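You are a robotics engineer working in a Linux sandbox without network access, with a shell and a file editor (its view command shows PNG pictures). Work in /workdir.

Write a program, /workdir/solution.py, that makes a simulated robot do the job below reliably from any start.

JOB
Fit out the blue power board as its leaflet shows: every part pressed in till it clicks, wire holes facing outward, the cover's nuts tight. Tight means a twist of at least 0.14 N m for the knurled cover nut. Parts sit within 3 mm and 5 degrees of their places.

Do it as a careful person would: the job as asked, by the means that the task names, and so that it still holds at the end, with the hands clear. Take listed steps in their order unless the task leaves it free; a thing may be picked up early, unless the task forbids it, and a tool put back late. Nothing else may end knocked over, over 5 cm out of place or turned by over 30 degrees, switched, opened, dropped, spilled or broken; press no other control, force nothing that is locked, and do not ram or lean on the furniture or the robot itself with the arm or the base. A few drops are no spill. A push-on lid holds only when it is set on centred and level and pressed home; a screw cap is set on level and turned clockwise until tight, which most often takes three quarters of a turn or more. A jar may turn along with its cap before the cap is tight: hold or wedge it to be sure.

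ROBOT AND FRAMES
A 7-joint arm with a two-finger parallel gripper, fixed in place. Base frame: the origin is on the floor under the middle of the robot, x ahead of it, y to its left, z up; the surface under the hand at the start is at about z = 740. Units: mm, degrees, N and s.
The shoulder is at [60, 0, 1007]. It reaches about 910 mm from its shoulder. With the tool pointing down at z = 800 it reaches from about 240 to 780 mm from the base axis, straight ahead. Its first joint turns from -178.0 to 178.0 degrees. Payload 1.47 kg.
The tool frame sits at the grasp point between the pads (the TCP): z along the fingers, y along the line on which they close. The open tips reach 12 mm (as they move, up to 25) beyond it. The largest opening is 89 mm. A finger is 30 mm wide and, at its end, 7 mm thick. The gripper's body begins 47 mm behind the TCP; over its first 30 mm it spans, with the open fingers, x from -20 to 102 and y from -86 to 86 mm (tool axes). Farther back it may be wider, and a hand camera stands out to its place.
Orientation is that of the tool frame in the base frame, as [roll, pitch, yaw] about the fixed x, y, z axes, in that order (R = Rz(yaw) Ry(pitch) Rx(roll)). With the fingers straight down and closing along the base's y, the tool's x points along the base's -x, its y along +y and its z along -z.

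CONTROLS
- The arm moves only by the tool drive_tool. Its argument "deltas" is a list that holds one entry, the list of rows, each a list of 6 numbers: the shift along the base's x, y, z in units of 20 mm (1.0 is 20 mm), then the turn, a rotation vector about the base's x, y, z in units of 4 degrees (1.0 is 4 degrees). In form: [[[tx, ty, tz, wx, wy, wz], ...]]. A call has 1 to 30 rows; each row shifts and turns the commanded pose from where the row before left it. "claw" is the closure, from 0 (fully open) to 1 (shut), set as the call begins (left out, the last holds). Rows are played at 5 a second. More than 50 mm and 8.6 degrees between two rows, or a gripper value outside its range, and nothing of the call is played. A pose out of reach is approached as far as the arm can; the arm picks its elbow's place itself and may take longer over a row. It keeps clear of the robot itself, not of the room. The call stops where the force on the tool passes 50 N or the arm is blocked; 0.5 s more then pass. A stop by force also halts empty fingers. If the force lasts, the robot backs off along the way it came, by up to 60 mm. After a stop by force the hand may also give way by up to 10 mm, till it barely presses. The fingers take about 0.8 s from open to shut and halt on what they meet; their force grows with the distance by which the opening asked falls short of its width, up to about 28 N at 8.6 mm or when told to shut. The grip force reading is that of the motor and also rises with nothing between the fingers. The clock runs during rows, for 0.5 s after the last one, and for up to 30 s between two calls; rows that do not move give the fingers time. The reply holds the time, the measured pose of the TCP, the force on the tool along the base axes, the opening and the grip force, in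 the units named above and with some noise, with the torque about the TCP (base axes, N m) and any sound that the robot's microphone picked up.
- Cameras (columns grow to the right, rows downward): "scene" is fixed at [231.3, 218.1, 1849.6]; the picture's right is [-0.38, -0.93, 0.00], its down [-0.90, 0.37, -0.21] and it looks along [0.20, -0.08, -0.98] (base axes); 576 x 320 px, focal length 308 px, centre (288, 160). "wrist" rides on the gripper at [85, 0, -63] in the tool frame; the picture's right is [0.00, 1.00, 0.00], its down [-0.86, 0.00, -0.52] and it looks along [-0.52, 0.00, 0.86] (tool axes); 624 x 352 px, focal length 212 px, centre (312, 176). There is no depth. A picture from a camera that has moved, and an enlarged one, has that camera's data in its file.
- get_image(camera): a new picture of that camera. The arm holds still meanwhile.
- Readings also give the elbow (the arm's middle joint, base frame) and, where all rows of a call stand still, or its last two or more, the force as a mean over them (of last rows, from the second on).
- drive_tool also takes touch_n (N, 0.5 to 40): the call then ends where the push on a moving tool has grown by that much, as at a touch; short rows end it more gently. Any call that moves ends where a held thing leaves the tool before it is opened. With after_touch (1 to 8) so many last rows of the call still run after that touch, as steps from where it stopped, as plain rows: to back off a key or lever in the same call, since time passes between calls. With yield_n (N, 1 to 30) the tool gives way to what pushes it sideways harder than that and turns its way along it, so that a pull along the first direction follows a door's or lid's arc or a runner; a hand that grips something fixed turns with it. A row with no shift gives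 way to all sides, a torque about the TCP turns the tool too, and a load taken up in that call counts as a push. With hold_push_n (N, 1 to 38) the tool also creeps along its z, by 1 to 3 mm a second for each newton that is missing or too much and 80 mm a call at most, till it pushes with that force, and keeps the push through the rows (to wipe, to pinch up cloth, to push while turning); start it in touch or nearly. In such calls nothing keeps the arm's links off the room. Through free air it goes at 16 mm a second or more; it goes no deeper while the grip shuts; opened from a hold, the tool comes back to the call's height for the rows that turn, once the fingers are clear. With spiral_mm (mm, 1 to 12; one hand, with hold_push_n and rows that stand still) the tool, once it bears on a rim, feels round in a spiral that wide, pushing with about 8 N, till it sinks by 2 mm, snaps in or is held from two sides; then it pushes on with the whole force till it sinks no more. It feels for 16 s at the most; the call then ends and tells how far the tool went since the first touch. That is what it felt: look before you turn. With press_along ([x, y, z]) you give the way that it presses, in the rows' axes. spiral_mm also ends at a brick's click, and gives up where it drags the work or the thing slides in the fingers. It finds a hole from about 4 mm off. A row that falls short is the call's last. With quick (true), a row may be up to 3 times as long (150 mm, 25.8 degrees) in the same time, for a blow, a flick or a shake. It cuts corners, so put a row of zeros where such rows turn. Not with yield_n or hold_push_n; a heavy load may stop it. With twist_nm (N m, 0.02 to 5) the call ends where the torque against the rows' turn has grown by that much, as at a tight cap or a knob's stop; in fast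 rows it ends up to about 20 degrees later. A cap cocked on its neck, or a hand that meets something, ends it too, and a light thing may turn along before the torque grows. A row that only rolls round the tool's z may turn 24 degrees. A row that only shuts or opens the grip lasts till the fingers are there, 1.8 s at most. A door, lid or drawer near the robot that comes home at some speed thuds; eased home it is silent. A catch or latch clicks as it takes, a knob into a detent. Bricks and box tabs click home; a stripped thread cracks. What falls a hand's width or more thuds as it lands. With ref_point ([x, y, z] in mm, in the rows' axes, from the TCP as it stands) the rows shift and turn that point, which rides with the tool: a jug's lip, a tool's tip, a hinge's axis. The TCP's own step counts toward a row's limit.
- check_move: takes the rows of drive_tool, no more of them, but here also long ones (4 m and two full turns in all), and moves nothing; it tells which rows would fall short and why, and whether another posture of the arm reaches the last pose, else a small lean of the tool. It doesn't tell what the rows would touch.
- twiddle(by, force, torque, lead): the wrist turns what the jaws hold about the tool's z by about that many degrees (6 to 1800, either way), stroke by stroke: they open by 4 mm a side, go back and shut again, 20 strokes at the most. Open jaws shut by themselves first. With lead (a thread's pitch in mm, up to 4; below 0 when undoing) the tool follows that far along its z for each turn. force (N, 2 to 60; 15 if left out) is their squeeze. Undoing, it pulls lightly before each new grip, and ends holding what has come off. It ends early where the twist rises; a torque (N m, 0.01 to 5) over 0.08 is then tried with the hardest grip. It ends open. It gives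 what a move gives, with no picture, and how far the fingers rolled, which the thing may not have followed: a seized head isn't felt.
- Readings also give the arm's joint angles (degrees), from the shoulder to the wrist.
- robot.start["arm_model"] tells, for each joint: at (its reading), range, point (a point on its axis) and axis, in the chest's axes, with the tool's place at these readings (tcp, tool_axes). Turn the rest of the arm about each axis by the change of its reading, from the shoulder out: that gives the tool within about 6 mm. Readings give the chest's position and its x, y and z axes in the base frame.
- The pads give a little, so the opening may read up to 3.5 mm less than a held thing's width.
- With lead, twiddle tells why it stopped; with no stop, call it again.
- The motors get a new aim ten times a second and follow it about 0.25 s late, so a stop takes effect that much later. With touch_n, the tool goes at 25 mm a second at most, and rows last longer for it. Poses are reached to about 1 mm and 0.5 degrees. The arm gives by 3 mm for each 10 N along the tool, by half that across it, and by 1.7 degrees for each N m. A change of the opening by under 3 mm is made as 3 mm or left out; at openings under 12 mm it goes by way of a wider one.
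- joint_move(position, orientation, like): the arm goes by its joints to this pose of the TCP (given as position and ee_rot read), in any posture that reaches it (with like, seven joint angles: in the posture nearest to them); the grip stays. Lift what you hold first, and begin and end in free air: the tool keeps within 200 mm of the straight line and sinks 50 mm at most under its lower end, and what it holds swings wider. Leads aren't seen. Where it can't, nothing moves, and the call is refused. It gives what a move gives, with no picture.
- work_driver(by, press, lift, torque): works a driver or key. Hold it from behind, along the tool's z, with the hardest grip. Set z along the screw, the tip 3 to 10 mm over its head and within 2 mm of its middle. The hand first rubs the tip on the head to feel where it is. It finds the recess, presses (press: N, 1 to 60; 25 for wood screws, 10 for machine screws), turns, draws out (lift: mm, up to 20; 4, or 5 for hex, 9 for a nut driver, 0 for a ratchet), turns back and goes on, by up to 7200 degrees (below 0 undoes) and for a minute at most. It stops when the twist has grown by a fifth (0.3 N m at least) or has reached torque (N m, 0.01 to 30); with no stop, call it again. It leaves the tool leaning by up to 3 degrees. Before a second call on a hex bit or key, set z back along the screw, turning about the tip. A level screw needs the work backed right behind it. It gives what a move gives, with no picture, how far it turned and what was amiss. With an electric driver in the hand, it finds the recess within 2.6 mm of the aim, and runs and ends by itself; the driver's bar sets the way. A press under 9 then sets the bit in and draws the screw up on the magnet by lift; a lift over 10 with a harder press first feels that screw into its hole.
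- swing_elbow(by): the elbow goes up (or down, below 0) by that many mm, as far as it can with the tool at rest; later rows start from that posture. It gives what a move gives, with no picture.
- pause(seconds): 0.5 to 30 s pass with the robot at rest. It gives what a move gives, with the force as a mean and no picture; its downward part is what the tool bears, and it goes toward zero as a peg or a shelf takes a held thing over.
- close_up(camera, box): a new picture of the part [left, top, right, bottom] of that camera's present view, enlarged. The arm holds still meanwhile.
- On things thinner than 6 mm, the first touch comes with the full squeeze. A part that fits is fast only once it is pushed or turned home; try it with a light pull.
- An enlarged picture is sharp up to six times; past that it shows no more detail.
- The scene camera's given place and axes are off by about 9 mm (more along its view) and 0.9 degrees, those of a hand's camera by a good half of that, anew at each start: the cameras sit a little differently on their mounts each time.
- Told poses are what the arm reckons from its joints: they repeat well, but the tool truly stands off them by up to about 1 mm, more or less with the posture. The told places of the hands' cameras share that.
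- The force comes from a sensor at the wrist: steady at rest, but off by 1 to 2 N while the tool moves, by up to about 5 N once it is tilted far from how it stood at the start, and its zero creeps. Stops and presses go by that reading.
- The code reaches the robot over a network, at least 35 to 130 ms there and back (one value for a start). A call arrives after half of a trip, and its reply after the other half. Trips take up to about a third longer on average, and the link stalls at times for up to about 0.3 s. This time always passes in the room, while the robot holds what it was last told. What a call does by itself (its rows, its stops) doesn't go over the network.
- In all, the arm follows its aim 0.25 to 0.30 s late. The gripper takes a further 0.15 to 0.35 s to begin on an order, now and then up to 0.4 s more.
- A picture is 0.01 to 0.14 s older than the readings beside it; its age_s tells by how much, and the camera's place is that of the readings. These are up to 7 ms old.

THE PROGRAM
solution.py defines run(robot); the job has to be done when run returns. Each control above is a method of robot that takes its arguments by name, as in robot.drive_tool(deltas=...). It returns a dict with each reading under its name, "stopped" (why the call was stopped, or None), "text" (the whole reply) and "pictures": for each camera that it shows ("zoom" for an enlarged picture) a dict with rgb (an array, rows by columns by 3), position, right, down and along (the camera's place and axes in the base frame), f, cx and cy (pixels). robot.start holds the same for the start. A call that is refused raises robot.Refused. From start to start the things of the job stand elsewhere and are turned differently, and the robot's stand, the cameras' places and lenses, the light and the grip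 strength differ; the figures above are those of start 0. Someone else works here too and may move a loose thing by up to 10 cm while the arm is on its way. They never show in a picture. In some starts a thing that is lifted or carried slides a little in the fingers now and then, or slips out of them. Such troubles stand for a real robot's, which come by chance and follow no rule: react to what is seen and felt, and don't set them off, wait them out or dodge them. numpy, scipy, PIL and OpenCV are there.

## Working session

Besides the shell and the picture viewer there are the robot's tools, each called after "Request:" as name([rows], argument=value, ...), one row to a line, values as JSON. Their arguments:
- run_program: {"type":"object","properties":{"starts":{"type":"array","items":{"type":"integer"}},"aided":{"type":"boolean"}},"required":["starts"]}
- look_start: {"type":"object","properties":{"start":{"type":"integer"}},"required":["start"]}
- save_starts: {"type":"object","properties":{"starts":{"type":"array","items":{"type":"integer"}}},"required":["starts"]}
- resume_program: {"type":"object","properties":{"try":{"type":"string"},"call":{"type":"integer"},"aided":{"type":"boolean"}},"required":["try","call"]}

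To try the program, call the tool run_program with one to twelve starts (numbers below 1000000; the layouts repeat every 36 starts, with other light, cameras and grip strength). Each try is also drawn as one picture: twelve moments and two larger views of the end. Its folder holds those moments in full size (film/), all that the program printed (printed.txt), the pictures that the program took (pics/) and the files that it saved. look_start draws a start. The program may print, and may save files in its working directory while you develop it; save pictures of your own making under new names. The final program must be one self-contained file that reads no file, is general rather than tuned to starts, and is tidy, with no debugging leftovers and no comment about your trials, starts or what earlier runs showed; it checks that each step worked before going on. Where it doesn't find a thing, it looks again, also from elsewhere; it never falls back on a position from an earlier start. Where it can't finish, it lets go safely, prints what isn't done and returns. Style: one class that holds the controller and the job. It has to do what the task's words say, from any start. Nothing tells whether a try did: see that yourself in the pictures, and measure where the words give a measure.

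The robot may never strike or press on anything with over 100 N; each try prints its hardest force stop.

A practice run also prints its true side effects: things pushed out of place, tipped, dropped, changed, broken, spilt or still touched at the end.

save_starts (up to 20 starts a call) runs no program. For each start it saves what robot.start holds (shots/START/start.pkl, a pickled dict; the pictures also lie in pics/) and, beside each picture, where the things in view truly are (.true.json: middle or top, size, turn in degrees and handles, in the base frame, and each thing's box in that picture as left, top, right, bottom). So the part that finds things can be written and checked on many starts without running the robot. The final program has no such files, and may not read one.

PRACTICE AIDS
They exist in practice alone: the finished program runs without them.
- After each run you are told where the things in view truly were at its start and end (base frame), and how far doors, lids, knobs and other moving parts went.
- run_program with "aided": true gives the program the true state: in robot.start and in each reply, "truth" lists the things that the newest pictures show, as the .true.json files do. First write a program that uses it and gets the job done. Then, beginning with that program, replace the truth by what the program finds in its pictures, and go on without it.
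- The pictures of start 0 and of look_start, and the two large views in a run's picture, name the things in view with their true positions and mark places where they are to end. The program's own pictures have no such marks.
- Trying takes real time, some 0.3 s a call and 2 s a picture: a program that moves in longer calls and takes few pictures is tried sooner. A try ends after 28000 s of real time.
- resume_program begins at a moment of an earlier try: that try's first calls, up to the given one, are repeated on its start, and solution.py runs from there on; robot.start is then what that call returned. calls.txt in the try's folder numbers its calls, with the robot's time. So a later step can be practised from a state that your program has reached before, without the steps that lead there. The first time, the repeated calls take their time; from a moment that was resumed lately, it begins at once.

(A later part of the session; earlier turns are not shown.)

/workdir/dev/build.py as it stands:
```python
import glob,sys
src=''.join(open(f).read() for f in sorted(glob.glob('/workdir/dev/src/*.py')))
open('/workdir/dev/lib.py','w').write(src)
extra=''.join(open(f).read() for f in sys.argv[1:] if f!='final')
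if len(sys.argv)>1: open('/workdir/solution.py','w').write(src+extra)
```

```bash
cd /workdir/dev; cat src/g_x_match.py; sed -n 298,420p src/m_control.py; cat /tmp/c2.py
```

```text
# ---------------------------------------------------------------- a close look at things

def same_place(fixture, frame):
    """Whether a new pose of the board or a tray is the old one; a tray's is taken either way round."""
    off, turned = gap(fixture.frame, frame)
    return off < 5 and min(turned, 180 - turned) < 3


def over(fixture, point, reach):
    """Whether a point lies over the board or a tray, or within reach of it."""
    return (np.abs(carry(inverse(fixture.frame), point)[:2]) < np.array(fixture.shape.size) / 2 + reach).all()


def match_nearby(views, fixture):
    """The pose of the board or a tray from close views of a bit of it; None if it has moved far."""
    frame, drift = fit_shape(views, fixture.shape, fixture.frame, (2.5, 1.6, 1, 0.7, 0.5), (2, 2, 0.4, 0.2, 0.2, 0.7))
    if edge_support(views, fixture.shape, frame, drift)[1] < 0.43:
        return None
    return flat_pose(*frame[:2, 3], TABLE, yaw_of(frame))


def still_there(views, part, frame):
    near = views_of(views, carry(frame, part.shape.middle) + Z * 14, 4)
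    if not near:
        return False
    found = refine(near, part.shape, part.colour, frame, spread=(3, 3, 1, 3, 3, 3))
    return plausible(found) and gap(found.frame, frame)[0] < 5


def leaning(frame):
    """Whether the buzzer leans on the table, on its rim and both pins."""
    return 20 < angle_between(frame[:3, 2], Z) < 38 and frame[2, 3] < TABLE + 7.5


def match_closely(views, part, spot):
    """A part's pose near a spot, or None."""
    shape = part.shape
    found = refine(views, shape, part.colour, part.frame)
    for radius in (11, 26):
        found = best_of(found, match_part(views, shape, part.colour, spot, radius))
        if found.share > 0.5 and found.fill > 0.5:
            break
    found = best_turn(views, found)
    found = refine(views, shape, part.colour, found.frame, 1.2)
    if shape is MODULE:
        found = across_fins(views, found)
    if shape is BUZZER and leaning(found.frame):
        axis = found.frame[:3, 2]
        pins = unit(np.cross(axis, Z))
        found.frame = pose(found.frame[:3, 3], np.c_[pins, np.cross(axis, pins), axis])
    return found if found.share > 0.3 and found.fill > 0.4 and found.score > 20 else None


def true_identity(views, part, found, others):
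    """Which of the parts that look alike a found one is, and its match as that one."""
    best = part, found
    if any(part.shape is shape for shape in TERMINALS.values()):
        for other in others:
            more = (other.shape.body[1, 0] - part.shape.body[1, 0]) * (other.colour == part.colour)
            for way in (-1, 1) * bool(1 < abs(more) < 6):
                rival = refine(views, other.shape, other.colour, found.frame @ pose(X * way * more))
                if rival.score > best[1].score + 8:
                    best = other, rival
        return best
    shade = shade_of(views, found)
    alike = [other for other in others if other.shape is part.shape]
    return min(alike, key=lambda other: colour_gap(shade, other.colour) - 0.15 * (other is part)), found


def match_cover(views, frame, terrain):
    """The cover's pose on the table, or aslant on whatever it has fallen on; or None."""
    frame = flat_pose(*carry(frame, COVER.middle)[:2], TABLE, yaw_of(frame))
    fits = [fit_shape(views, COVER, frame @ flat_pose(x, y, 0, yaw), (4, 3, 2, 1.2, 0.8), (5, 5, 0.3, 0.2, 0.2, 5))
            for x, y, yaw in ((0, 0, 0), (4, 0, 0), (-4, 0, 0), (0, 3, 0), (0, -3, 0), (0, 0, 3), (0, 0, -3))]
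    if clearance(terrain.fine, carry(frame, skin(COVER) * (0.94, 0.75, 0))) < -3:
        fits += [fit_shape(views, COVER, frame @ pose((0, y, z), turn((roll, pitch, 0))), (3, 2, 1.2, 0.8),
                           (4, 4, 4, 8, 4, 3), frame[:3, :3])
                 for y, z, roll, pitch in product((-3, 3), (5, 12, 19, 26), (-18, 0, 18), range(-10, 11, 5))]
    frame, drift = max(fits, key=lambda fit: edge_support(views, COVER, *fit)[0])
    share = edge_support(views, COVER, frame, drift)[1]
    return Record(frame=frame, share=share) if share > 0.15 else None


def last_change(view, part):
    """The level shift and turn of a part that a view from the grasp's posture shows; None if it is gone."""
    shape, middle = part.shape, carry(part.frame, part.shape.middle)
    frame, _ = fit_shape([view], shape, part.frame, (2.5, 1.6, 1, 0.7, 0.5), (1.5, 1.5, 0.3, 0.7, 0.7, 2))
    if shape is COVER:
        return np.eye(4) if edge_support([view], shape, frame)[1] > 0.1 else None
    found = rate([view], shape, part.colour, frame, np.zeros((1, 3)))
    way = (carry(frame, shape.middle) - middle) * (1, 1, 0)
    if found.share < (0.45 if 0 < found.fill < 0.35 else 0.2) or length(way) > 3.5:
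        return None
    spin = turn(Z * turn_vector(frame[:3, :3] @ part.frame[:3, :3].T)[2] * (not shape.radial))
    return pose(middle + way - spin @ middle, spin)


def match_held(views, shape, held, downs):
    """A held part's pose in the tool's frame, and the share of its edges that show. If it was carried
    with these ways down, it may well have slid along them. It is taken to have slid otherwise, or to have
    turned in the fingers, only where that explains the edges clearly better."""
    tool, pivot, fits, plain = views[0].tool, carry(held, shape.middle), [], 0
    ways = unit(np.array(downs or [-tool[2, :3]]) * (1, 0, 1))
    nudges = [0 * Z, 1.2 * Z, -2.5 * Z, -2.5 * X, 2.5 * X]
    slides = [way * far for way in ways for far in (2, 4, 6, 8.5)]
    tilts = [Y * tilt for tilt in ((0, -3, 3) if shape is COVER else (0, -5, 5, -11, 11, -22, 22))]
    skews = [unit(axis) * skew for axis in (X, Z, X + Z, X - Z) for skew in (-6, 6, -13, 13)]
    for spins, shifts in ((tilts, nudges + slides), (skews, nudges)):
        for spin, slide in product(spins, shifts):
            sway = 3 if spin[0] or spin[2] else 0.8
            spread = (0.7 + 2 * (shape is COVER), sway / 2, 0.7, sway, 3 if spin.any() else 0.4, sway)
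            start = tool @ pose(pivot + slide, turn(spin)) @ pose(-pivot) @ held
            frame, _ = fit_shape(views, shape, start, (2, 1.4, 1, 0.7, 0.5, 0.4), spread, tool[:3, :3], 0.05)
            share, way = edge_support(views, shape, frame)[1], carry(inverse(tool) @ frame, shape.middle) - pivot
            astray = length(way - ways * np.maximum(0, ways @ way)[:, None]).min()
            doubt = 0.012 * length(way) + (0.04 if downs else 0.008) * astray
            if spin.any():
                doubt += 0.02 if shape is COVER else 0.2 * plain + 0.003 * gap(frame, tool @ held)[1]
            else:
                plain = max(plain, share)
            fits.append((share - doubt, inverse(tool) @ frame, share))
        if shape is COVER or max(fit[0] for fit in fits) > 0.55:
            break
    return max(fits, key=lambda fit: fit[0])[1:]


def match_board(views, known):
    """The board's pose near a known one, and the share of its edges that show; the last view is wide."""
    fits = []
    for start in (known, *likely_shifts(views[-1:], BOARD, known, 10, 4)):
        frame, _ = fit_shape(views, BOARD, start, (2.5, 1.6, 1, 0.7, 0.5), (1.5, 1.5, 0.4, 0.2, 0.2, 1.5), slack=0.05)
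        fits.append((flat_pose(*frame[:3, 3], yaw_of(frame)), edge_support(views, BOARD, frame)[1]))
    return max(fits, key=lambda fit: fit[1] - 0.012 * gap(fit[0], known)[0])


def sharpen_board(views, frame):
    """The board's pose as the first view has it, near a pose that the others bear out."""
    frame, drift = fit_shape(views, BOARD, frame, (1.6, 1, 0.7, 0.5), (1, 1, 0.4, 0.2, 0.2, 1), slack=0.25)
    return flat_pose(*(frame[:3, 3] + drift[0]), yaw_of(frame))


def match_seated(view, shape, seat):
    """A part's pose against its seat, or None if it isn't in it."""
    fits = [fit_shape([view], shape, shifted(seat, Z * up), (2, 1.5, 1, 0.7, 0.5), (0.3, 0.3, 4, 2, 2, 2))[0]
            for up in (0, 3, 6)]
    frame = max(fits, key=lambda frame: edge_support([view], shape, frame)[0])
    return inverse(seat) @ frame if edge_support([view], shape, frame)[1] > 0.25 else None


        big, fence = bulky(heights), out_of_bounds(strangers(heights, self.things()))
        usual, flat = big | footprint([self.board], 0), np.zeros(big.shape)
        passes = [(signs_of, 0.85, usual, flat), (signs_of, 0.33, usual, flat), (signs_of, 0.33, big, flat),
                  (signs_of, 0.3, ndimage.binary_erosion(big, iterations=5), flat)]
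        for view, old in zip(views, older):
            add_changes(view, old)
        if older:
            passes.insert(0, (new_signs_of, 0.2, flat > 0, self.scene().terrain.wide))
        for signs, least, shunned, ground in passes:
            missing = [part for part in loose if part.frame is None]
            if missing:
                known = [part for part in self.parts if part.frame is not None]
                take_stock(views, missing, known, signs, least, shunned | fence, ground)
                mark_known()
        for part in self.parts:
            if part.shape is COVER and not part.fitted:
                part.frame = find_cover(views, bool(older))
            if part.frame is None:
                part.refuted = []
        self.foreign = strangers(carve(views), self.things())

    def lose(self, part, why):
        """Gives up what was known of a part's place."""
        part.refuted.append(carry(part.frame, part.shape.middle))
        part.frame, self.stale = None, True
        raise Trouble(why)

    def inspect(self, part):
        """Finds a loose part's exact pose from close by, and makes sure that it is the right one."""
        shape = part.shape
        for _ in range(2):
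            middle = carry(part.frame, shape.middle)
            if shape is COVER:
                views = self.look_around(middle, 20, 115, 240, part)
                found = match_cover(views, part.frame, self.scene(part).terrain)
            else:
                views = self.look_around(middle, shape.radius, shape.radius + 22, 185, part)
                self.check_fixtures(views, middle, shape.radius + 6)
                found = match_closely([add_backdrop(view, self.things(part)) for view in views], part, middle)
            if found is None:
                self.lose(part, "it isn't where it was seen")
            part.frame = found.frame
            if length(carry(found.frame, shape.middle) - middle) < 17:
                break
        if shape is not COVER:
            twin, found = true_identity(views, part, found, [other for other in self.parts if not other.fitted])
            if twin is not part:
                elsewhere, twin.frame = twin.frame, found.frame
                if elsewhere is None or any(within(twin.shape, elsewhere, place, 5) for place in part.refuted):
                    self.lose(part, f"that is the {twin.name}")
                part.refuted.append(carry(found.frame, shape.middle))
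                part.frame = elsewhere
                raise Trouble(f"that is the {twin.name}")
        middle, lowest = carry(found.frame, shape.middle), carry(found.frame, shape.corners)[:, 2].min() - TABLE
        near = length(table_grid(4, 0)[..., :2] - middle[:2]) < shape.radius + 25
        if lowest > 8 and not footprint(self.things(part), 0)[cells(near, middle)]:
            self.foreign[near & (self.foreign < 40)] = lowest
        part.frame = on_support(shape, found.frame, self.scene(part).terrain)
        sunk = part.frame[2, 3] - found.frame[2, 3]
        if abs(lowest) < 1.8 and sunk < 2 and shape is not COVER:
            self.level_camera(sunk)

    def level_camera(self, sunk):
        """Corrects the camera's place, so that on the whole things are seen neither in nor over the table."""
        self.levelled += 1
        self.mount = shifted(self.mount, -Z * sunk / (self.levelled + 2))

    def see_hold(self, *views):
        """Finds how the held part sits in the fingers; it may have slid."""
        hold, down = self.hold, -self.tool[2, :3]
        downs = [hold.down, hold.down + down, down] if hold.carried else []
        hold.down, hold.carried = down, False
        frame, hold.share = match_held(views, hold.part.shape, hold.frame, downs)
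        if hold.share > 0.22:
            hold.frame = frame
        for view in views:
            view.screens.append((view.tool @ hold.frame, hold.part.shape.boxes))

    def look_at_hold(self):
        shape, frame = self.hold.part.shape, self.tool @ self.hold.frame
        if shape is COVER:
            self.see_hold(*[self.look(carry(frame, (x, 0, 10)), 22) for x in (-87, 87)])
        else:
            self.see_hold(self.look(carry(frame, shape.middle), shape.radius + 8))

    def see_board(self, *views):
        """The board's pose as the arm meets it in this posture."""
        frame, share = match_board(views, self.board.frame)
        self.board_doubted = share < 0.27 or gap(frame, self.board.frame)[0] > 2.5
        if share < 0.27:
            raise Trouble("the board isn't where it was")
        return frame

    # ------------------------------------------------------------ handling

    def pick(self, part, grasp):
        """Takes a part, after a last look at it, and lifts it."""
        part.shoves = min(part.shoves, 1)
        self.grip(grasp.opening)
        self.travel(shifted(grasp.tool, grasp.up * 40))
        middle = carry(part.frame, part.shape.middle)
        change = last_change(self.look(middle, part.shape.radius + 12, part), part)
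        if change is None:
            part.failed.append(grasp.tool)
            raise Trouble("it doesn't look as it did")
        target, part.frame = change @ grasp.tool, change @ part.frame
        self.line(shifted(target, grasp.up * 24), 8, touch_n=6)
        self.settle(shifted(target, grasp.up * 24))
        room = hand_room(self.scene(part).terrain, grasp.tool, (grasp.width, grasp.opening))
        if self.touch(shifted(target, grasp.up * (-2.4 if room < 1.2 else 0)), 2.5):
            error = self.tool[2, 3] - 0.4 - (target[2, 3] - room)
            target = shifted(target, Z * error * (abs(error) < 1.5 and room < 1.2))
            if target[2, 3] - self.tool[2, 3] > 0.5:
                self.shift(Z * (target[2, 3] - self.tool[2, 3] - 0.2))
        else:
            self.line(target, 4)
        if (self.tool[:3, 3] - target[:3, 3]) @ grasp.up < 2.5:
            self.grip(0)
        if not grasp.width - (3.1 if grasp.width > 8 else 2.7) < self.opening < max(grasp.span + 1, grasp.width + 2.1):
            part.failed.append(grasp.tool)
            self.grip(grasp.opening)
            self.shift(grasp.up * 40)
            raise Trouble("the jaws didn't get it")
import sys; sys.path.insert(0,'/workdir/dev')
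from tools import *
import lib
_r=lib.rectangles
def rr(*a):
    o=_r(*a); print('contrast %.3f'%o[0][0],end=' '); return o
lib.rectangles=rr
def terr(r):
    S={p.name:p.shape for s in job_parts() for p in s}; S.update({'board':BOARD,'small tray':SMALL_TRAY,'relay tray':RELAY_TRAY})
    return make_terrain([Record(shape=S[n],frame=f) for n,f in r.things.items() if n!='cover'],np.zeros((225,375),np.float32))
if sys.argv[1]=='a':
  for run in ('030_start47','030_start79'):
    old=[keepsake(v) for v in rec(run,1).views]
    for n in (5,9):
        r=rec(run,n)
        for v,o in zip(r.views,old): add_changes(v,o)
        f=find_cover(r.views,True); c=rec(run,n+1); t=time.time(); m=match_cover(c.views,f,terr(c))
        print(run,n,f[:2,3],round(yaw_of(f)),'->',carry(m.frame,COVER.middle),round(yaw_of(m.frame)),'tilt',round(angle_between(m.frame[:3,2],Z)),round(m.share,2),c.truth[0]['centre'],c.truth[0]['tilt'],'%.0fs'%(time.time()-t))
  for run in ('024_start12','024_start14','024_start27','026_start60','026_start56','029_start157','029_start170'):
    ns=sorted(int(os.path.basename(f)[1:4]) for f in glob.glob(f'/workdir/runs/{run}/*survey.pkl')); old=[keepsake(v) for v in rec(run,ns[0]).views]
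    for n in ns[1:]:
        if n<3: continue
        r=rec(run,n)
        if 'cover' in r.fitted: continue
        for v,o in zip(r.views,old): add_changes(v,o)
        f=find_cover(r.views,True); g=find_cover(r.views,False); print(run,n,None if f is None else (f[:2,3],round(yaw_of(f))),None if g is None else (g[:2,3],round(yaw_of(g))))
else:
  for f in sorted(glob.glob('/workdir/runs/02[4-9]*/x*_cover.pkl')):
    run=f.split('/')[-2]; c=rec(run,int(os.path.basename(f)[1:4])); T=terr(c); m=match_cover(c.views,c.prior,T)
    print(run[-5:],'perched' if clearance(T.fine, carry(c.prior, skin(COVER) * (0.94, 0.75, 0))) < -3 else '', (m.frame[:3,3]-c.prior[:3,3]).round(),round(m.share,2),end='; ')
```

```bash
cd /workdir/dev; cp -r src src_031; python3 build.py final; cd ..; python3 -c "import solution; print('ok')"; wc solution.py; grep -n "open(\|pickle\|truth\|debug" solution.py; python3 -m pyflakes solution.py 2>/dev/null | head; python3 - <<'E'
used=[0,3,4,5,11,12,14,20,24,27,28,31,36,41,47,56,60,73,79,88,96,121,123,125,127,129,131,132,133,134,137,138,142,157,167,168,169,170,174]
import collections
c=collections.Counter(u%36 for u in used); print([l for l in range(36) if l not in c]); print(sorted(c.items()))
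E
ls runs | sed 's/.*start//' | sort -n | uniq | tr '\n' ' '
```

```text
ok
  2602  17077 134716 solution.py
1812:def in_the_open(terrain, tools, opening, load=None):
1839:    good &= in_the_open(scene.terrain, tools, WIDEST) > 25
1855:    room = np.minimum(in_the_open(scene.terrain, tries, opening, load) - 15, 0)
1872:        room = min(in_the_open(scene.terrain, forward(arm, path)[0], opening, load).min(),
[2, 6, 8, 9, 10, 18, 22, 32, 33, 35]
[(0, 2), (1, 1), (3, 1), (4, 1), (5, 2), (7, 1), (11, 2), (12, 1), (13, 2), (14, 1), (15, 1), (16, 1), (17, 1), (19, 1), (20, 2), (21, 1), (23, 2), (24, 5), (25, 2), (26, 2), (27, 1), (28, 1), (29, 1), (30, 2), (31, 1), (34, 1)]
0 1 3 4 5 11 12 14 20 24 27 28 31 36 41 47 56 60 73 79 88 96 121 123 125 127 129 131 132 133 134 137 138 142 157 167 168 169 170 174 
```

Request:
run_program(starts=[182,186,188,189,190,198], aided=false)

```text
start 182: the program ran to its end; ended at 2572 s after 1572 calls; force stops 0; side effects: none; picture: runs/031_start182/film.png
truly, at the start (base frame, mm): blue power board middle [534.0, -25.0, 765.0], turned -89.0 degrees; clear fuse cover middle [679.0, 8.0, 747.0], turned -89.0 degrees; black relay middle [739.0, 114.0, 754.0], turned 101.0 degrees; grey relay middle [669.0, 142.0, 760.0], turned -67.0 degrees; yellow relay middle [490.0, 281.0, 760.0], turned 92.0 degrees; teal relay middle [685.0, 206.0, 760.0], turned 2.0 degrees; purple blade fuse middle [415.0, -47.0, 742.0], turned 119.0 degrees; orange blade fuse middle [737.0, -170.0, 742.0], turned 109.0 degrees; brown blade fuse middle [307.0, -168.0, 742.0], turned 128.0 degrees; red blade fuse middle [524.0, -282.0, 748.0], turned 93.0 degrees; blue blade fuse middle [664.0, -156.0, 742.0], turned -42.0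 degrees; yellow blade fuse middle [313.0, -98.0, 742.0], turned 125.0 degrees; finned converter module middle [723.0, 280.0, 754.0], turned -34.0 degrees; round alarm buzzer middle [392.0, 162.0, 751.0], turned -7.0 degrees; six pole terminal middle [703.0, -154.0, 747.0], turned 13.0 degrees; two pole terminal middle [681.0, -269.0, 753.0], turned -81.0 degrees
truly, at the end (base frame, mm): blue power board middle [534.0, -25.0, 765.0], turned -89.0 degrees; clear fuse cover middle [534.0, 2.0, 769.0], turned -89.0 degrees; black relay middle [739.0, 114.0, 754.0], turned 101.0 degrees; grey relay middle [580.0, 28.0, 770.0], turned -89.0 degrees; yellow relay middle [581.0, -18.0, 771.0], turned -89.0 degrees; teal relay middle [581.0, -64.0, 770.0], turned -89.0 degrees; orange blade fuse middle [533.0, 37.0, 761.0], turned -89.0 degrees; brown blade fuse middle [533.0, 13.0, 761.0], turned -89.0 degrees; red blade fuse middle [534.0, -11.0, 761.0], turned -89.0 degrees; blue blade fuse middle [534.0, -35.0, 761.0], turned -89.0 degrees; yellow blade fuse middle [534.0, -59.0, 761.0], turned -89.0 degrees; finned converter module middle [723.0, 280.0, 754.0], turned -34.0 degrees; round alarm buzzer middle [392.0, 162.0, 751.0], turned -7.0 degrees; six pole terminal middle [703.0, -154.0, 747.0], turned 13.0 degrees; four pole terminal middle [563.0, -365.0, 747.0], turned 56.0 degrees; three pole terminal middle [733.0, -59.0, 747.0], turned 118.0 degrees
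black relay: it isn't where it was seen
black relay: it isn't to be seen
black relay: it isn't where it was seen
black relay: it isn't to be seen
Not fitted: black relay, buzzer, module, 6 pole terminal, 2 pole terminal, 4 pole terminal, 3 pole terminal, 5 pole terminal

start 186: the program ran to its end; ended at 4425 s after 2690 calls; force stops 0; side effects: none; picture: runs/031_start186/film.png
truly, at the start (base frame, mm): blue power board middle [544.0, -21.0, 765.0], turned -93.0 degrees; clear fuse cover middle [688.0, -14.0, 747.0], turned -88.0 degrees; black relay middle [488.0, 210.0, 760.0], turned 82.0 degrees; grey relay middle [655.0, 195.0, 760.0], turned -4.0 degrees; yellow relay middle [631.0, 362.0, 754.0], turned -34.0 degrees; teal relay middle [543.0, 305.0, 754.0], turned 83.0 degrees; purple blade fuse middle [670.0, -319.0, 748.0], turned 87.0 degrees; orange blade fuse middle [542.0, -211.0, 758.0], turned -73.0 degrees; brown blade fuse middle [402.0, 26.0, 742.0], turned 29.0 degrees; red blade fuse middle [626.0, -338.0, 748.0], turned -82.0 degrees; blue blade fuse middle [684.0, -273.0, 748.0], turned -83.0 degrees; yellow blade fuse middle [643.0, -376.0, 742.0], turned -158.0 degrees; finned converter module middle [724.0, 139.0, 754.0], turned -151.0 degrees; round alarm buzzer middle [702.0, 293.0, 751.0], turned 74.0 degrees; six pole terminal middle [569.0, -296.0, 755.0], turned 79.0 degrees; two pole terminal middle [616.0, -304.0, 753.0], turned -136.0 degrees
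truly, at the end (base frame, mm): blue power board middle [538.0, -74.0, 765.0], turned -89.0 degrees; clear fuse cover middle [538.0, -48.0, 769.0], turned -89.0 degrees; grey relay middle [584.0, -21.0, 770.0], turned -88.0 degrees; yellow relay middle [585.0, -67.0, 771.0], turned -89.0 degrees; teal relay middle [586.0, -113.0, 770.0], turned -89.0 degrees; purple blade fuse middle [537.0, 12.0, 761.0], turned 91.0 degrees; orange blade fuse middle [537.0, -12.0, 761.0], turned -89.0 degrees; brown blade fuse middle [538.0, -36.0, 761.0], turned -89.0 degrees; red blade fuse middle [538.0, -60.0, 761.0], turned -89.0 degrees; blue blade fuse middle [539.0, -84.0, 762.0], turned -89.0 degrees; yellow blade fuse middle [539.0, -108.0, 761.0], turned -89.0 degrees; finned converter module middle [582.0, -167.0, 766.0], turned -89.0 degrees; round alarm buzzer middle [532.0, -174.0, 762.0], turned -90.0 degrees; six pole terminal middle [487.0, 15.0, 761.0], turned -89.0 degrees; two pole terminal middle [488.0, -30.0, 761.0], turned -89.0 degrees; four pole terminal middle [488.0, -73.0, 761.0], turned -89.0 degrees
red fuse: it doesn't look as it did
blue fuse: the arm was stopped on its way
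yellow fuse: the jaws can't get at it
yellow fuse: the jaws didn't get it
yellow fuse: the jaws didn't get it
yellow fuse: the jaws can't get at it
yellow fuse: the jaws didn't get it
yellow fuse: the jaws didn't get it
yellow fuse: the jaws didn't get it
yellow fuse: the jaws didn't get it
yellow fuse: the jaws didn't get it
yellow fuse: the jaws didn't get it
yellow fuse: it slipped out of the fingers
yellow fuse: it slipped out of the fingers
cover: it doesn't look as it did
cover: it isn't where it was seen
grey relay: it slipped out of the fingers
module: it isn't where it was seen
module: it isn't where it was seen
The board is fitted out.

start 188: the program ran to its end; ended at 2623 s after 1901 calls; force stops 0; side effects: none; picture: runs/031_start188/film.png
truly, at the start (base frame, mm): blue power board middle [548.0, -12.0, 765.0], turned -90.0 degrees; clear fuse cover middle [671.0, -6.0, 747.0], turned -91.0 degrees; black relay middle [569.0, 356.0, 754.0], turned -115.0 degrees; grey relay middle [390.0, 309.0, 754.0], turned -159.0 degrees; yellow relay middle [610.0, 150.0, 760.0], turned -95.0 degrees; teal relay middle [711.0, 140.0, 754.0], turned 132.0 degrees; purple blade fuse middle [643.0, -162.0, 745.0], turned 99.0 degrees; orange blade fuse middle [645.0, -354.0, 742.0], turned 62.0 degrees; brown blade fuse middle [735.0, -105.0, 742.0], turned -94.0 degrees; red blade fuse middle [375.0, -28.0, 742.0], turned -46.0 degrees; blue blade fuse middle [425.0, -377.0, 742.0], turned -11.0 degrees; yellow blade fuse middle [374.0, -294.0, 742.0], turned -58.0 degrees; finned converter module middle [651.0, 327.0, 754.0], turned -88.0 degrees; round alarm buzzer middle [379.0, 223.0, 751.0], turned 66.0 degrees; six pole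 terminal middle [608.0, -173.0, 753.0], turned -117.0 degrees; two pole terminal middle [314.0, -275.0, 747.0], turned -163.0 degrees
truly, at the end (base frame, mm): blue power board middle [548.0, -12.0, 765.0], turned -90.0 degrees; clear fuse cover middle [671.0, -6.0, 747.0], turned -91.0 degrees; black relay middle [569.0, 356.0, 754.0], turned -115.0 degrees; grey relay middle [390.0, 309.0, 754.0], turned -159.0 degrees; yellow relay middle [610.0, 150.0, 760.0], turned -95.0 degrees; teal relay middle [711.0, 140.0, 754.0], turned 132.0 degrees; purple blade fuse middle [548.0, 74.0, 761.0], turned 90.0 degrees; orange blade fuse middle [548.0, 50.0, 761.0], turned -90.0 degrees; brown blade fuse middle [548.0, 26.0, 761.0], turned -90.0 degrees; red blade fuse middle [548.0, 2.0, 761.0], turned -90.0 degrees; yellow blade fuse middle [548.0, -46.0, 761.0], turned -90.0 degrees; finned converter module middle [651.0, 327.0, 754.0], turned -88.0 degrees; round alarm buzzer middle [379.0, 223.0, 751.0], turned 66.0 degrees; three pole terminal middle [420.0, 111.0, 747.0], turned 46.0 degrees; five pole terminal middle [426.0, -186.0, 747.0], turned -151.0 degrees; knurled cover nut middle [405.0, -74.0, 746.0], turned 164.0 degrees
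Not fitted: blue fuse, cover, left nut, right nut, black relay, grey relay, yellow relay, teal relay, buzzer, module, 6 pole terminal, 2 pole terminal, 4 pole terminal, 3 pole terminal, 5 pole terminal

start 189: the program ran to its end; ended at 1399 s after 1018 calls; force stops 0; side effects: none; picture: runs/031_start189/film.png
truly, at the start (base frame, mm): blue power board middle [543.0, 44.0, 765.0], turned -92.0 degrees; clear fuse cover middle [670.0, 80.0, 747.0], turned -89.0 degrees; black relay middle [328.0, 122.0, 754.0], turned 156.0 degrees; grey relay middle [558.0, 412.0, 754.0], turned -30.0 degrees; yellow relay middle [728.0, 338.0, 754.0], turned 66.0 degrees; teal relay middle [602.0, 296.0, 760.0], turned 69.0 degrees; purple blade fuse middle [417.0, -51.0, 742.0], turned -111.0 degrees; orange blade fuse middle [398.0, 95.0, 742.0], turned 151.0 degrees; brown blade fuse middle [344.0, -176.0, 742.0], turned -152.0 degrees; red blade fuse middle [741.0, -287.0, 742.0], turned -56.0 degrees; blue blade fuse middle [773.0, -275.0, 742.0], turned -118.0 degrees; yellow blade fuse middle [430.0, 138.0, 742.0], turned 34.0 degrees; finned converter module middle [393.0, 342.0, 754.0], turned -152.0 degrees; round alarm buzzer middle [426.0, 245.0, 751.0], turned 48.0 degrees; six pole terminal middle [744.0, -173.0, 747.0], turned 79.0 degrees; two pole terminal middle [595.0, -318.0, 747.0], turned -101.0 degrees
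truly, at the end (base frame, mm): blue power board middle [543.0, 44.0, 765.0], turned -92.0 degrees; clear fuse cover middle [745.0, 116.0, 747.0], turned -82.0 degrees; black relay middle [328.0, 122.0, 754.0], turned 156.0 degrees; grey relay middle [558.0, 412.0, 754.0], turned -30.0 degrees; teal relay middle [602.0, 296.0, 760.0], turned 69.0 degrees; purple blade fuse middle [546.0, 130.0, 762.0], turned 88.0 degrees; orange blade fuse middle [546.0, 106.0, 761.0], turned -92.0 degrees; brown blade fuse middle [545.0, 82.0, 761.0], turned -92.0 degrees; red blade fuse middle [544.0, 58.0, 761.0], turned -92.0 degrees; blue blade fuse middle [543.0, 34.0, 761.0], turned -92.0 degrees; yellow blade fuse middle [542.0, 10.0, 761.0], turned -92.0 degrees; round alarm buzzer middle [426.0, 245.0, 751.0], turned 48.0 degrees; six pole terminal middle [744.0, -173.0, 747.0], turned 79.0 degrees; two pole terminal middle [595.0, -318.0, 747.0], turned -101.0 degrees; four pole terminal middle [653.0, -289.0, 753.0], turned 37.0 degrees; three pole terminal middle [746.0, -71.0, 747.0], turned 29.0 degrees
cover: it doesn't look as it did
cover: it isn't where it was seen
cover: it isn't where it was seen
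cover: the jaws can't get at it
cover: the jaws can't get at it
cover: the jaws can't get at it
cover: the jaws can't get at it
cover: the jaws can't get at it
cover: the jaws can't get at it
cover: the jaws can't get at it
cover: the jaws can't get at it
cover: the jaws can't get at it
cover: the jaws can't get at it
cover: the jaws can't get at it
cover: the jaws can't get at it
cover: the jaws can't get at it
cover: the jaws can't get at it
cover: the jaws can't get at it
cover: the jaws can't get at it
cover: the jaws can't get at it
cover: the jaws can't get at it
cover: the jaws can't get at it
cover: the jaws can't get at it
cover: the jaws can't get at it
cover: the jaws can't get at it
cover: the jaws can't get at it
cover: the jaws can't get at it
cover: the jaws can't get at it
cover: the jaws can't get at it
cover: the jaws can't get at it
Not fitted: cover, left nut, right nut, black relay, grey relay, yellow relay, teal relay, buzzer, module, 6 pole terminal, 2 pole terminal, 4 pole terminal, 3 pole terminal, 5 pole terminal

start 190: the program ran to its end; ended at 3055 s after 1941 calls; force stops 0; side effects: none; picture: runs/031_start190/film.png
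truly, at the start (base frame, mm): blue power board middle [548.0, -12.0, 765.0], turned -90.0 degrees; clear fuse cover middle [660.0, -52.0, 747.0], turned -88.0 degrees; black relay middle [421.0, -162.0, 754.0], turned -102.0 degrees; grey relay middle [657.0, 217.0, 754.0], turned -34.0 degrees; yellow relay middle [404.0, 301.0, 759.0], turned -177.0 degrees; teal relay middle [443.0, 175.0, 760.0], turned -87.0 degrees; purple blade fuse middle [735.0, -30.0, 742.0], turned 12.0 degrees; orange blade fuse middle [700.0, -297.0, 745.0], turned 10.0 degrees; brown blade fuse middle [331.0, -196.0, 742.0], turned 105.0 degrees; red blade fuse middle [627.0, -336.0, 748.0], turned -154.0 degrees; blue blade fuse middle [605.0, -349.0, 746.0], turned -74.0 degrees; yellow blade fuse middle [584.0, -248.0, 748.0], turned -159.0 degrees; finned converter module middle [662.0, 141.0, 754.0], turned -165.0 degrees; round alarm buzzer middle [760.0, 291.0, 751.0], turned -87.0 degrees; six pole terminal middle [350.0, -110.0, 747.0], turned -12.0 degrees; two pole terminal middle [747.0, -314.0, 747.0], turned -164.0 degrees
truly, at the end (base frame, mm): blue power board middle [547.0, -12.0, 765.0], turned -90.0 degrees; clear fuse cover middle [547.0, 14.0, 769.0], turned -90.0 degrees; black relay middle [594.0, 86.0, 770.0], turned -90.0 degrees; grey relay middle [594.0, 40.0, 770.0], turned -90.0 degrees; yellow relay middle [594.0, -6.0, 770.0], turned -90.0 degrees; teal relay middle [594.0, -52.0, 770.0], turned -90.0 degrees; orange blade fuse middle [547.0, 50.0, 761.0], turned -90.0 degrees; brown blade fuse middle [547.0, 26.0, 762.0], turned -90.0 degrees; red blade fuse middle [548.0, 2.0, 761.0], turned -90.0 degrees; blue blade fuse middle [548.0,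 -22.0, 761.0], turned -90.0 degrees; yellow blade fuse middle [548.0, -46.0, 761.0], turned -90.0 degrees; finned converter module middle [590.0, -106.0, 766.0], turned -90.0 degrees; round alarm buzzer middle [540.0, -112.0, 762.0], turned -89.0 degrees; six pole terminal middle [497.0, 78.0, 761.0], turned -90.0 degrees; two pole terminal middle [497.0, 33.0, 761.0], turned -90.0 degrees; four pole terminal middle [497.0, -10.0, 761.0], turned -90.0 degrees
black relay: it doesn't go in
The board is fitted out.

start 198: the program ran to its end; ended at 4353 s after 2925 calls; force stops 0; side effects: none; picture: runs/031_start198/film.png
truly, at the start (base frame, mm): blue power board middle [548.0, 88.0, 765.0], turned -90.0 degrees; clear fuse cover middle [667.0, 79.0, 747.0], turned -97.0 degrees; black relay middle [554.0, 312.0, 760.0], turned -178.0 degrees; grey relay middle [448.0, 313.0, 760.0], turned 52.0 degrees; yellow relay middle [665.0, 369.0, 754.0], turned 152.0 degrees; teal relay middle [711.0, 234.0, 754.0], turned -92.0 degrees; purple blade fuse middle [378.0, -8.0, 742.0], turned 132.0 degrees; orange blade fuse middle [464.0, -34.0, 742.0], turned -1.0 degrees; brown blade fuse middle [631.0, -244.0, 748.0], turned -90.0 degrees; red blade fuse middle [385.0, 75.0, 742.0], turned 62.0 degrees; blue blade fuse middle [731.0, -81.0, 742.0], turned 107.0 degrees; yellow blade fuse middle [360.0, -24.0, 742.0], turned -15.0 degrees; finned converter module middle [598.0, 456.0, 754.0], turned 46.0 degrees; round alarm buzzer middle [745.0, 179.0, 751.0], turned -112.0 degrees; six pole terminal middle [749.0, -185.0, 747.0], turned -122.0 degrees; two pole terminal middle [618.0, -117.0, 753.0], turned -46.0 degrees
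truly, at the end (base frame, mm): blue power board middle [548.0, 88.0, 765.0], turned -90.0 degrees; clear fuse cover middle [548.0, 114.0, 769.0], turned -90.0 degrees; black relay middle [594.0, 186.0, 770.0], turned -90.0 degrees; grey relay middle [594.0, 140.0, 770.0], turned -90.0 degrees; yellow relay middle [595.0, 94.0, 770.0], turned -90.0 degrees; teal relay middle [594.0, 48.0, 771.0], turned -90.0 degrees; purple blade fuse middle [547.0, 174.0, 761.0], turned 90.0 degrees; orange blade fuse middle [547.0, 150.0, 761.0], turned -90.0 degrees; brown blade fuse middle [548.0, 126.0, 761.0], turned -90.0 degrees; red blade fuse middle [548.0, 102.0, 761.0], turned -90.0 degrees; blue blade fuse middle [548.0, 78.0, 761.0], turned -90.0 degrees; yellow blade fuse middle [548.0, 54.0, 761.0], turned -90.0 degrees; finned converter module middle [590.0, -6.0, 766.0], turned -90.0 degrees; round alarm buzzer middle [540.0, -12.0, 762.0], turned -91.0 degrees; six pole terminal middle [497.0, 178.0, 761.0], turned -90.0 degrees; two pole terminal middle [497.0, 133.0, 761.0], turned -90.0 degrees
6 pole terminal: it slipped out of the fingers
5 pole terminal: it slipped out of the fingers
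Not fitted: 5 pole terminal
```

```bash
cd /workdir/runs; ls 031_start182; ls 031_start182/pics | wc -l; ls 031_start182/pics | tail -30 | tr '\n' ' '; tail -5 031_start182/calls.txt | cut -c1-400; cat /workdir/dev/debug.py; cat /workdir/dev/tools.py
```

```text
calls.txt
film
film.png
pics
printed.txt
solution.py
748
881_zoom.json 881_zoom.png 884_zoom.json 884_zoom.png 889_zoom.json 889_zoom.png 896_zoom.json 896_zoom.png 907_zoom.json 907_zoom.png 910_zoom.json 910_zoom.png 912_zoom.json 912_zoom.png 946_zoom.json 946_zoom.png 949_zoom.json 949_zoom.png 951_zoom.json 951_zoom.png 954_zoom.json 954_zoom.png 960_zoom.json 960_zoom.png 971_zoom.json 971_zoom.png 974_zoom.json 974_zoom.png 976_zoom.json 976_zoom.png 1565 2565.9 s drive_tool
1566 2567.2 s drive_tool
1567 2568.3 s drive_tool
1568 2570.2 s drive_tool
1569 2571.6 s drive_tool


import pickle,time
np.set_printoptions(suppress=True,precision=1,linewidth=200)
def draw(view,shape,frame,img=None,color=(255,0,255)):
    if img is None: img=(255*(view.rgb/255.)**(1/1.4)).astype(np.uint8)
    idx,p,c=seen_edges(shape,carry(inverse(frame),view.camera[:3,3])); P=carry(frame,p); sc=view.screens; view.screens=[]; g=in_sight(view,P); view.screens=sc
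    T=shape.tangent[idx]@frame[:3,:3].T*shape.span[idx,None]*.18
    for a,b in zip(project(view,(P-T)[g])[0],project(view,(P+T)[g])[0]):
        cv2.line(img,tuple((a*16).astype(int).tolist()),tuple((b*16).astype(int).tolist()),color,1,cv2.LINE_AA,4)
    return img
D=Record(n=0,s=None,t=time.time(),calls=0)
def pack(v): return dict(png=cv2.imencode('.jpg',v.rgb[...,::-1],[1,96])[1],tool=v.tool,camera=v.camera,f=v.f,centre=v.centre,opening=v.opening)
def keep(tag,views,draws,**more):
    D.n+=1; ims=[]
    for v in views[:3]:
        im=None
        for sh,f in draws:
            if f is not None: im=draw(v,sh,f,im)
        ims.append(v.rgb if im is None else im)
    cv2.imwrite(f'x{D.n:03d}_{tag}.jpg',np.hstack(ims)[...,::-1])
    pickle.dump(dict(views=[pack(v) for v in views],things={t.name:t.frame for t in D.s.things()},cast=D.s.cast,part=D.part,**more),open(f'x{D.n:03d}_{tag}.pkl','wb')); return f'x{D.n:03d}'
def fmt(x):
    if isinstance(x,(float,np.floating)): return f'{x:.2f}'.rstrip('0').rstrip('.')
    if isinstance(x,(list,tuple,np.ndarray)): return '['+' '.join(fmt(round(float(y),1) if isinstance(x,np.ndarray) and np.ndim(y)==0 else y) for y in x)+']'
    return str(x)
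def log(*a): print(f"[{D.calls} {D.s.reply['clock']:.0f}s {time.time()-D.t:.0f}]",*map(fmt,a),flush=True)
def spy(name):
    def deco(after):
        old=globals()[name]
        def new(*a,**k):
            r=old(*a,**k); after(r,*a,**k); return r
        globals()[name]=new
    return deco
def rel(a,b): return a[:3,3]-b[:3,3],turn_vector(a[:3,:3]@b[:3,:3].T)
@spy('match_closely')
def _(r,views,part,spot):
    n=keep('insp',views,[(part.shape,r and r.frame)],prior=part.frame,name=part.name,got=r and r.frame)
    if r: log(n,'insp',part.name,carry(r.frame,part.shape.middle),'up',r.frame[2,:3].round(2).tolist(),'low',carry(r.frame,part.shape.corners)[:,2].min()-740,'sc',r.score,r.share,r.fill,'lead',D.lead,'shade',shade_of(views,r).round(2).tolist())
    else: log(n,'insp NONE',part.name,spot)
@spy('match_nearby')
def _(r,views,fx): log('  near',fx.name,*(['NONE'] if r is None else rel(r,fx.frame)))
@spy('best_turn')
def _(r,views,f): D.lead=stripe_sign(views,r) if r.shape is RELAY else 0
@spy('match_cover')
def _(r,views,frame,terrain): log(keep('cover',views,[(COVER,r and r.frame)],prior=frame),'cover',r and (r.frame[:3,3],yaw_of(r.frame),r.share))
@spy('last_change')
def _(r,view,part):
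    f=part.frame if r is None else r@part.frame; log(keep('last',[view],[(part.shape,f)],prior=part.frame,name=part.name),'last',*(['NONE'] if r is None else rel(f,part.frame)),edge_support([view],part.shape,f)[1])
@spy('match_held')
def _(r,views,shape,held,downs): log(keep('held',views,[(shape,views[0].tool@r[0])],prior=held,got=r[0],downs=downs),'held',*rel(r[0],held),r[1])
@spy('sharpen_board')
def _(r,views,frame): log(keep('sharp',views,[(BOARD,r)],prior=frame),'sharp',*rel(r,frame),edge_support(views[:1],BOARD,r)[1])
@spy('match_seated')
def _(r,view,shape,seat): log(keep('seated',[view],[(shape,None if r is None else seat@r)],seat=seat),'seated',*(['NONE'] if r is None else rel(r,np.eye(4))))
@spy('choose_grasp')
def _(g,scene,part,*a): log('grasp',part.name,g and ('FSLK'[g.purpose],round(g.cost,1),'risk',round(g.risk,1),'tilt',round(angle_between(g.tool[:3,2],-Z)),'w',round(g.width,1),round(g.opening,1),'jaws',(g.held[1,:3]).round(1).tolist()))
@spy('fit_mount')
def _(r,views,told): log('mount',*rel(r[0],told),r[1])
class Counted:
    def __init__(s,r): s.r=r; s.start=r.start; s.Refused=r.Refused
    def __getattr__(s,n):
        def f(**k):
            D.calls+=1
            try: r=getattr(s.r,n)(**k)
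            except s.r.Refused as e: log('REFUSED',n,str(e)[:150]); raise
            h=[l for l in r['text'].split('\n') if l.startswith('heard')]; st=r.get('stopped')
            if (h and 'snap' not in h[0]) or st and 'changed by as much' not in st or n=='twiddle': log('  !',n,h,st and st[:110],r.get('position'),r.get('fingers rolled',''),r.get('ft_torque') if n=='twiddle' else '')
            if 'truth' in r: D.truth=r['truth']
            return r
        return f
class Debug(BoardFitter):
    def __init__(s,r): D.s=s; D.part=None; super().__init__(Counted(r))
    def advance(s,part):
        if time.time()-D.t>CAP or part.name in SKIP or ONLY and not any(o in part.name for o in ONLY): part.rounds=999; return False
        D.part=part.name; log('==',part.name,part.rounds)
        pickle.dump(dict(calls=D.calls,told=s.told,start=D.start,mount=s.mount,q=s.mount_quality,cast=s.cast,foreign=s.foreign.astype(np.uint16),stale=s.stale,frames={t.name:t.frame for t in s.fixtures+s.parts},fitted=[p.name for p in s.parts if p.fitted]),open(f's{D.calls:04d}.pkl','wb'))
        try: return super().advance(part)
        except (Trouble,s.robot.Refused): raise
        except Exception:
            import traceback; print('BUG',traceback.format_exc()[-900:]); part.rounds+=4; raise Trouble('bug')
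    def do_step(s,parts): return super().do_step(parts) or GO_ON
    def find_parts(s,views,older):
        before={p.name:p.frame for p in s.parts}; super().find_parts(views,older); D.n+=1
        pickle.dump(dict(views=[pack(v) for v in views],before=before,things={t.name:t.frame for t in s.things()},cast=s.cast,fitted=[p.name for p in s.parts if p.fitted]),open(f'x{D.n:03d}_survey.pkl','wb'))
        log(f'x{D.n:03d} survey missing',[t.name for t in s.fixtures+s.parts if t.frame is None],'new',[(p.name,p.frame[:3,3].round().tolist()) for p in s.parts if p.frame is not None and not p.fitted and p.frame is not before[p.name] and D.n>1])
    def see_board(s,*views):
        b=s.board.frame; f=None
        try: f=super().see_board(*views); return f
        finally: log(keep('board',list(views),[(BOARD,b if f is None else f)],prior=b,hold=s.hold and s.hold.frame),'board',*(['NONE'] if f is None else rel(f,b)),edge_support(views,BOARD,b if f is None else f)[1])
    def touch(s,target,*a):
        c=s.clicks; r=super().touch(target,*a); log('  touch',r,s.tool[:3,3]-target[:3,3],s.force,'zero',s.zero,'SNAP'*(s.clicks>c)); return r
    def push(s,height,rim,limit,firm=False):
        L=[]; c=s.clicks; p0=s.tool[:3,3]
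        def h():
            v=height(); t=f'{v:.1f}:{s.force[2]:.0f}'+(f'({s.tool[0,3]-p0[0]:.1f},{s.tool[1,3]-p0[1]:.1f})' if s.force[2]>12 else '')
            if not L or L[-1]!=t: L.append(t)
            return v
        super().push(h,rim,limit,firm); log('  push',' '.join(L),'SNAP' if s.clicks>c else 'no snap',round(height(),1),s.force)
    def shove(s,part,p): log('drag',part.name,p.way,p.stroke,'tilt',round(angle_between(p.tool[:3,2],-Z)),unit(p.way)@p.tool[:3,:3]); super().shove(part,p); log('  shoved to',carry(part.frame,part.shape.middle))
    def measure_fixture(s,f): b=f.frame; super().measure_fixture(f); log('fixture',f.name,f.frame[:2,3],round(yaw_of(f.frame),1),*rel(f.frame,b))
    def level_camera(s,k): super().level_camera(k); log('  level',k)
    def grip(s,o):
        super().grip(o)
        if o==0: log('  shut',s.opening,s.force)
    def let_go(s,p): log('  let go',(s.tool@s.hold.frame)[:3,3],'tilt',angle_between(s.tool[:3,2],-Z)); super().let_go(p)
def run(robot):
    if RESUME:
        d=pickle.load(open(RESUME,'rb')); st=d.get('start') or pickle.load(open('/workdir/shots/0/start.pkl','rb'))
        robot.start={**robot.start,**{k:st[k] for k in ('pictures','arm_model','chest position','chest axes')}}
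    D.start={k:robot.start[k] for k in ('arm_model','chest position','chest axes')}; D.start['pictures']=dict(wrist={**robot.start['pictures']['wrist'],'rgb':np.broadcast_to(np.uint8(0),robot.start['pictures']['wrist']['rgb'].shape)[...,:1]})
    s=CLASS(robot)
    if RESUME:
        s.mount,s.mount_quality,s.cast,s.foreign,s.stale=d['mount'],d['q'],d['cast'],d['foreign'].astype(np.float32),d['stale']; D.calls=d['calls']
        s.told=d.get('told',s.told); s.levelled=5
        for t in s.fixtures+s.parts: t.frame=d['frames'][t.name]
        for p in s.parts: p.fitted=p.name in d['fitted']
    s.fit_out()
    print(' \n'*1200)
RESUME=None
CAP=3600
ONLY=()
SKIP=()
GO_ON=True
CLASS=Debug
import sys,pickle,glob,os,time; sys.path.insert(0,'/workdir/dev')
from lib import *
np.set_printoptions(suppress=True,precision=2,linewidth=170)
def draw(view,shape,frame,img=None,color=(255,0,255),up=1,gain=1.6,hand=True):
    if img is None:
        img=(255*(view.rgb/255.)**(1/gain)).astype(np.uint8); img=cv2.resize(img,None,fx=up,fy=up,interpolation=cv2.INTER_CUBIC)
    idx,p,c=seen_edges(shape,carry(inverse(frame),view.camera[:3,3])); P=carry(frame,p); g=in_sight(view,P,hand=hand)
    T=shape.tangent[idx]@frame[:3,:3].T*shape.span[idx,None]*.22
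    for a,b in zip(project(view,(P-T)[g])[0],project(view,(P+T)[g])[0]):
        cv2.line(img,tuple((((a+.5)*up-.5)*16).astype(int).tolist()),tuple((((b+.5)*up-.5)*16).astype(int).tolist()),color,1,cv2.LINE_AA,4)
    return img
def grid(imgs,out,cols=3,scale=1,labels=None):
    h=max(i.shape[0] for i in imgs); w=max(i.shape[1] for i in imgs)
    M=np.zeros((h*((len(imgs)+cols-1)//cols),w*cols,3),np.uint8)
    for k,i in enumerate(imgs):
        i=np.ascontiguousarray(i)
        if labels: cv2.putText(i,str(labels[k]),(3,14),cv2.FONT_HERSHEY_SIMPLEX,.45,(255,255,0),1,cv2.LINE_AA)
        M[k//cols*h:k//cols*h+i.shape[0],k%cols*w:k%cols*w+i.shape[1]]=i
    if scale!=1: M=cv2.resize(M,None,fx=scale,fy=scale,interpolation=cv2.INTER_AREA)
    cv2.imwrite(out,M[...,::-1])
def fitdims(groups,builder,P,free,reaches=(3,2,1.5,1,.7,.5,.4,.4),mount=None,fitmount=False,slack=.5,spread=(9,9,9,9,9,9),hand=True):
    """groups: list of dict(views,frame,arg); P dict of params (updated)"""
    for reach in reaches:
        nv=sum(len(g['views']) for g in groups); n0=len(free)+6; n=n0+6*len(groups)+3*nv
        H=np.zeros((n,n)); b=np.zeros(n); k=n0+6*len(groups); tot=[]
        H[np.arange(len(free)),np.arange(len(free))]+=1/1.**2
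        H[len(free):n0,len(free):n0]+=np.eye(6)*(.01 if fitmount else 1e9)
        for gi,g in enumerate(groups):
            sh=builder(P,*g.get('arg',())); g.setdefault('drift',np.zeros((len(g['views']),3))); g.setdefault('f0',g['frame'])
            D=[]
            for f in free:
                s2=builder({**P,f:P[f]+1e-4},*g.get('arg',())); D.append((s2.points+unit(s2.n1+s2.n2)*s2.fillet[:,None]-sh.points-unit(sh.n1+sh.n2)*sh.fillet[:,None])/1e-4 if len(s2.points)==len(sh.points) else 0*sh.points)
            D=np.array(D).reshape(len(free),len(sh.points),3)
            o=n0+6*gi; pr=1/np.square(np.array(g.get('spread',spread),float)); H[o:o+6,o:o+6]+=np.diag(pr)
            b[o:o+6]-=pr*np.r_[g['frame'][:3,3]-g['f0'][:3,3],turn_vector(g['frame'][:3,:3]@g['f0'][:3,:3].T)]
            for vi,v in enumerate(g['views']):
                if mount is not None: v.camera=v.tool@mount
                fd=find_edges(v,sh,shifted(g['frame'],g['drift'][vi]),reach,hand=hand)
                J=np.zeros((len(fd.index),n)); J[:,:len(free)]=np.einsum('fnk,nk->nf',D[:,fd.index],fd.across@g['frame'][:3,:3])
                J[:,len(free):n0]=-levers(fd,v.camera[:3,3])@np.kron(np.eye(2),v.tool[:3,:3])
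                J[:,o:o+6]=levers(fd,g['frame'][:3,3]); J[:,k:k+3]=fd.across
                w=edge_weights(fd,sh,reach); H+=(J.T*w)@J; b+=(J.T*w)@fd.offset
                sl=g.get('slack',slack); H[k:k+3,k:k+3]+=np.eye(3)/sl**2; b[k:k+3]-=g['drift'][vi]/sl**2; k+=3; tot+=list(fd.offset[fd.strength>.3])
        x=np.linalg.solve(H,b); k=n0+6*len(groups)
        for i,f in enumerate(free): P[f]+=x[i]
        if mount is not None: mount=moved(mount,x[len(free):n0])
        for gi,g in enumerate(groups):
            g['frame']=moved(g['frame'],x[n0+6*gi:n0+6*gi+6]); m=len(g['views']); g['drift']+=x[k:k+3*m].reshape(-1,3); k+=3*m
    print('med res',np.median(np.abs(tot)).round(3),{f:round(float(P[f]),2) for f in free})
    return mount
MOUNT = pose((85.49, 0, -63.24), np.c_[Y, (-0.8556, 0, -0.5177), (-0.5177, 0, 0.8556)])
def load(path,mount,opening=88.8):
    p=pickle.load(open(path,'rb'))['pic']; return make_view(p,opening,camera_pose(p)@inverse(MOUNT),mount)
def unpack(p):
    v=make_view(dict(rgb=cv2.imdecode(p['png'],1),f=p['f'],cx=p['centre'][0]+.5,cy=p['centre'][1]+.5),p['opening'],p['tool'],inverse(p['tool'])@p['camera']); return v
def survey(k):
    d=pickle.load(open(sorted(glob.glob(f'/workdir/runs/*_start{k}/survey.pkl'))[-1],'rb')); d['views']=[unpack(p) for p in d['views']]; d['calib']=[unpack(p) for p in d.get('calib',[])]; return Record(**d)
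def gam(i,g=1.6): return (255*(np.clip(i,0,255)/255.)**(1/g)).astype(np.uint8)
def rec(run,n):
    f=sorted(glob.glob(f'/workdir/runs/{run}*/x{n:03d}_*.pkl'))[0]; d=pickle.load(open(f,'rb')); V=[]
    for p in d['views']:
        v=make_view(dict(rgb=cv2.imdecode(p['png'],1)[...,::-1],f=p['f'],cx=p['centre'][0]+.5,cy=p['centre'][1]+.5),p['opening'],p['tool'],inverse(p['tool'])@p['camera'])
        V.append(add_colours(v,*d['cast']))
    d['views']=V; return Record(**d)
def crop(v,pt,r,size=200,img=None):
    px,dp=project(v,np.asarray(pt,float)); z=size/2/(r*v.f/dp); M=np.c_[np.eye(2)*z,size/2-z*px]
    return cv2.warpAffine(gam(v.rgb,1.3) if img is None else img,M,(size,size),flags=cv2.INTER_CUBIC)
```

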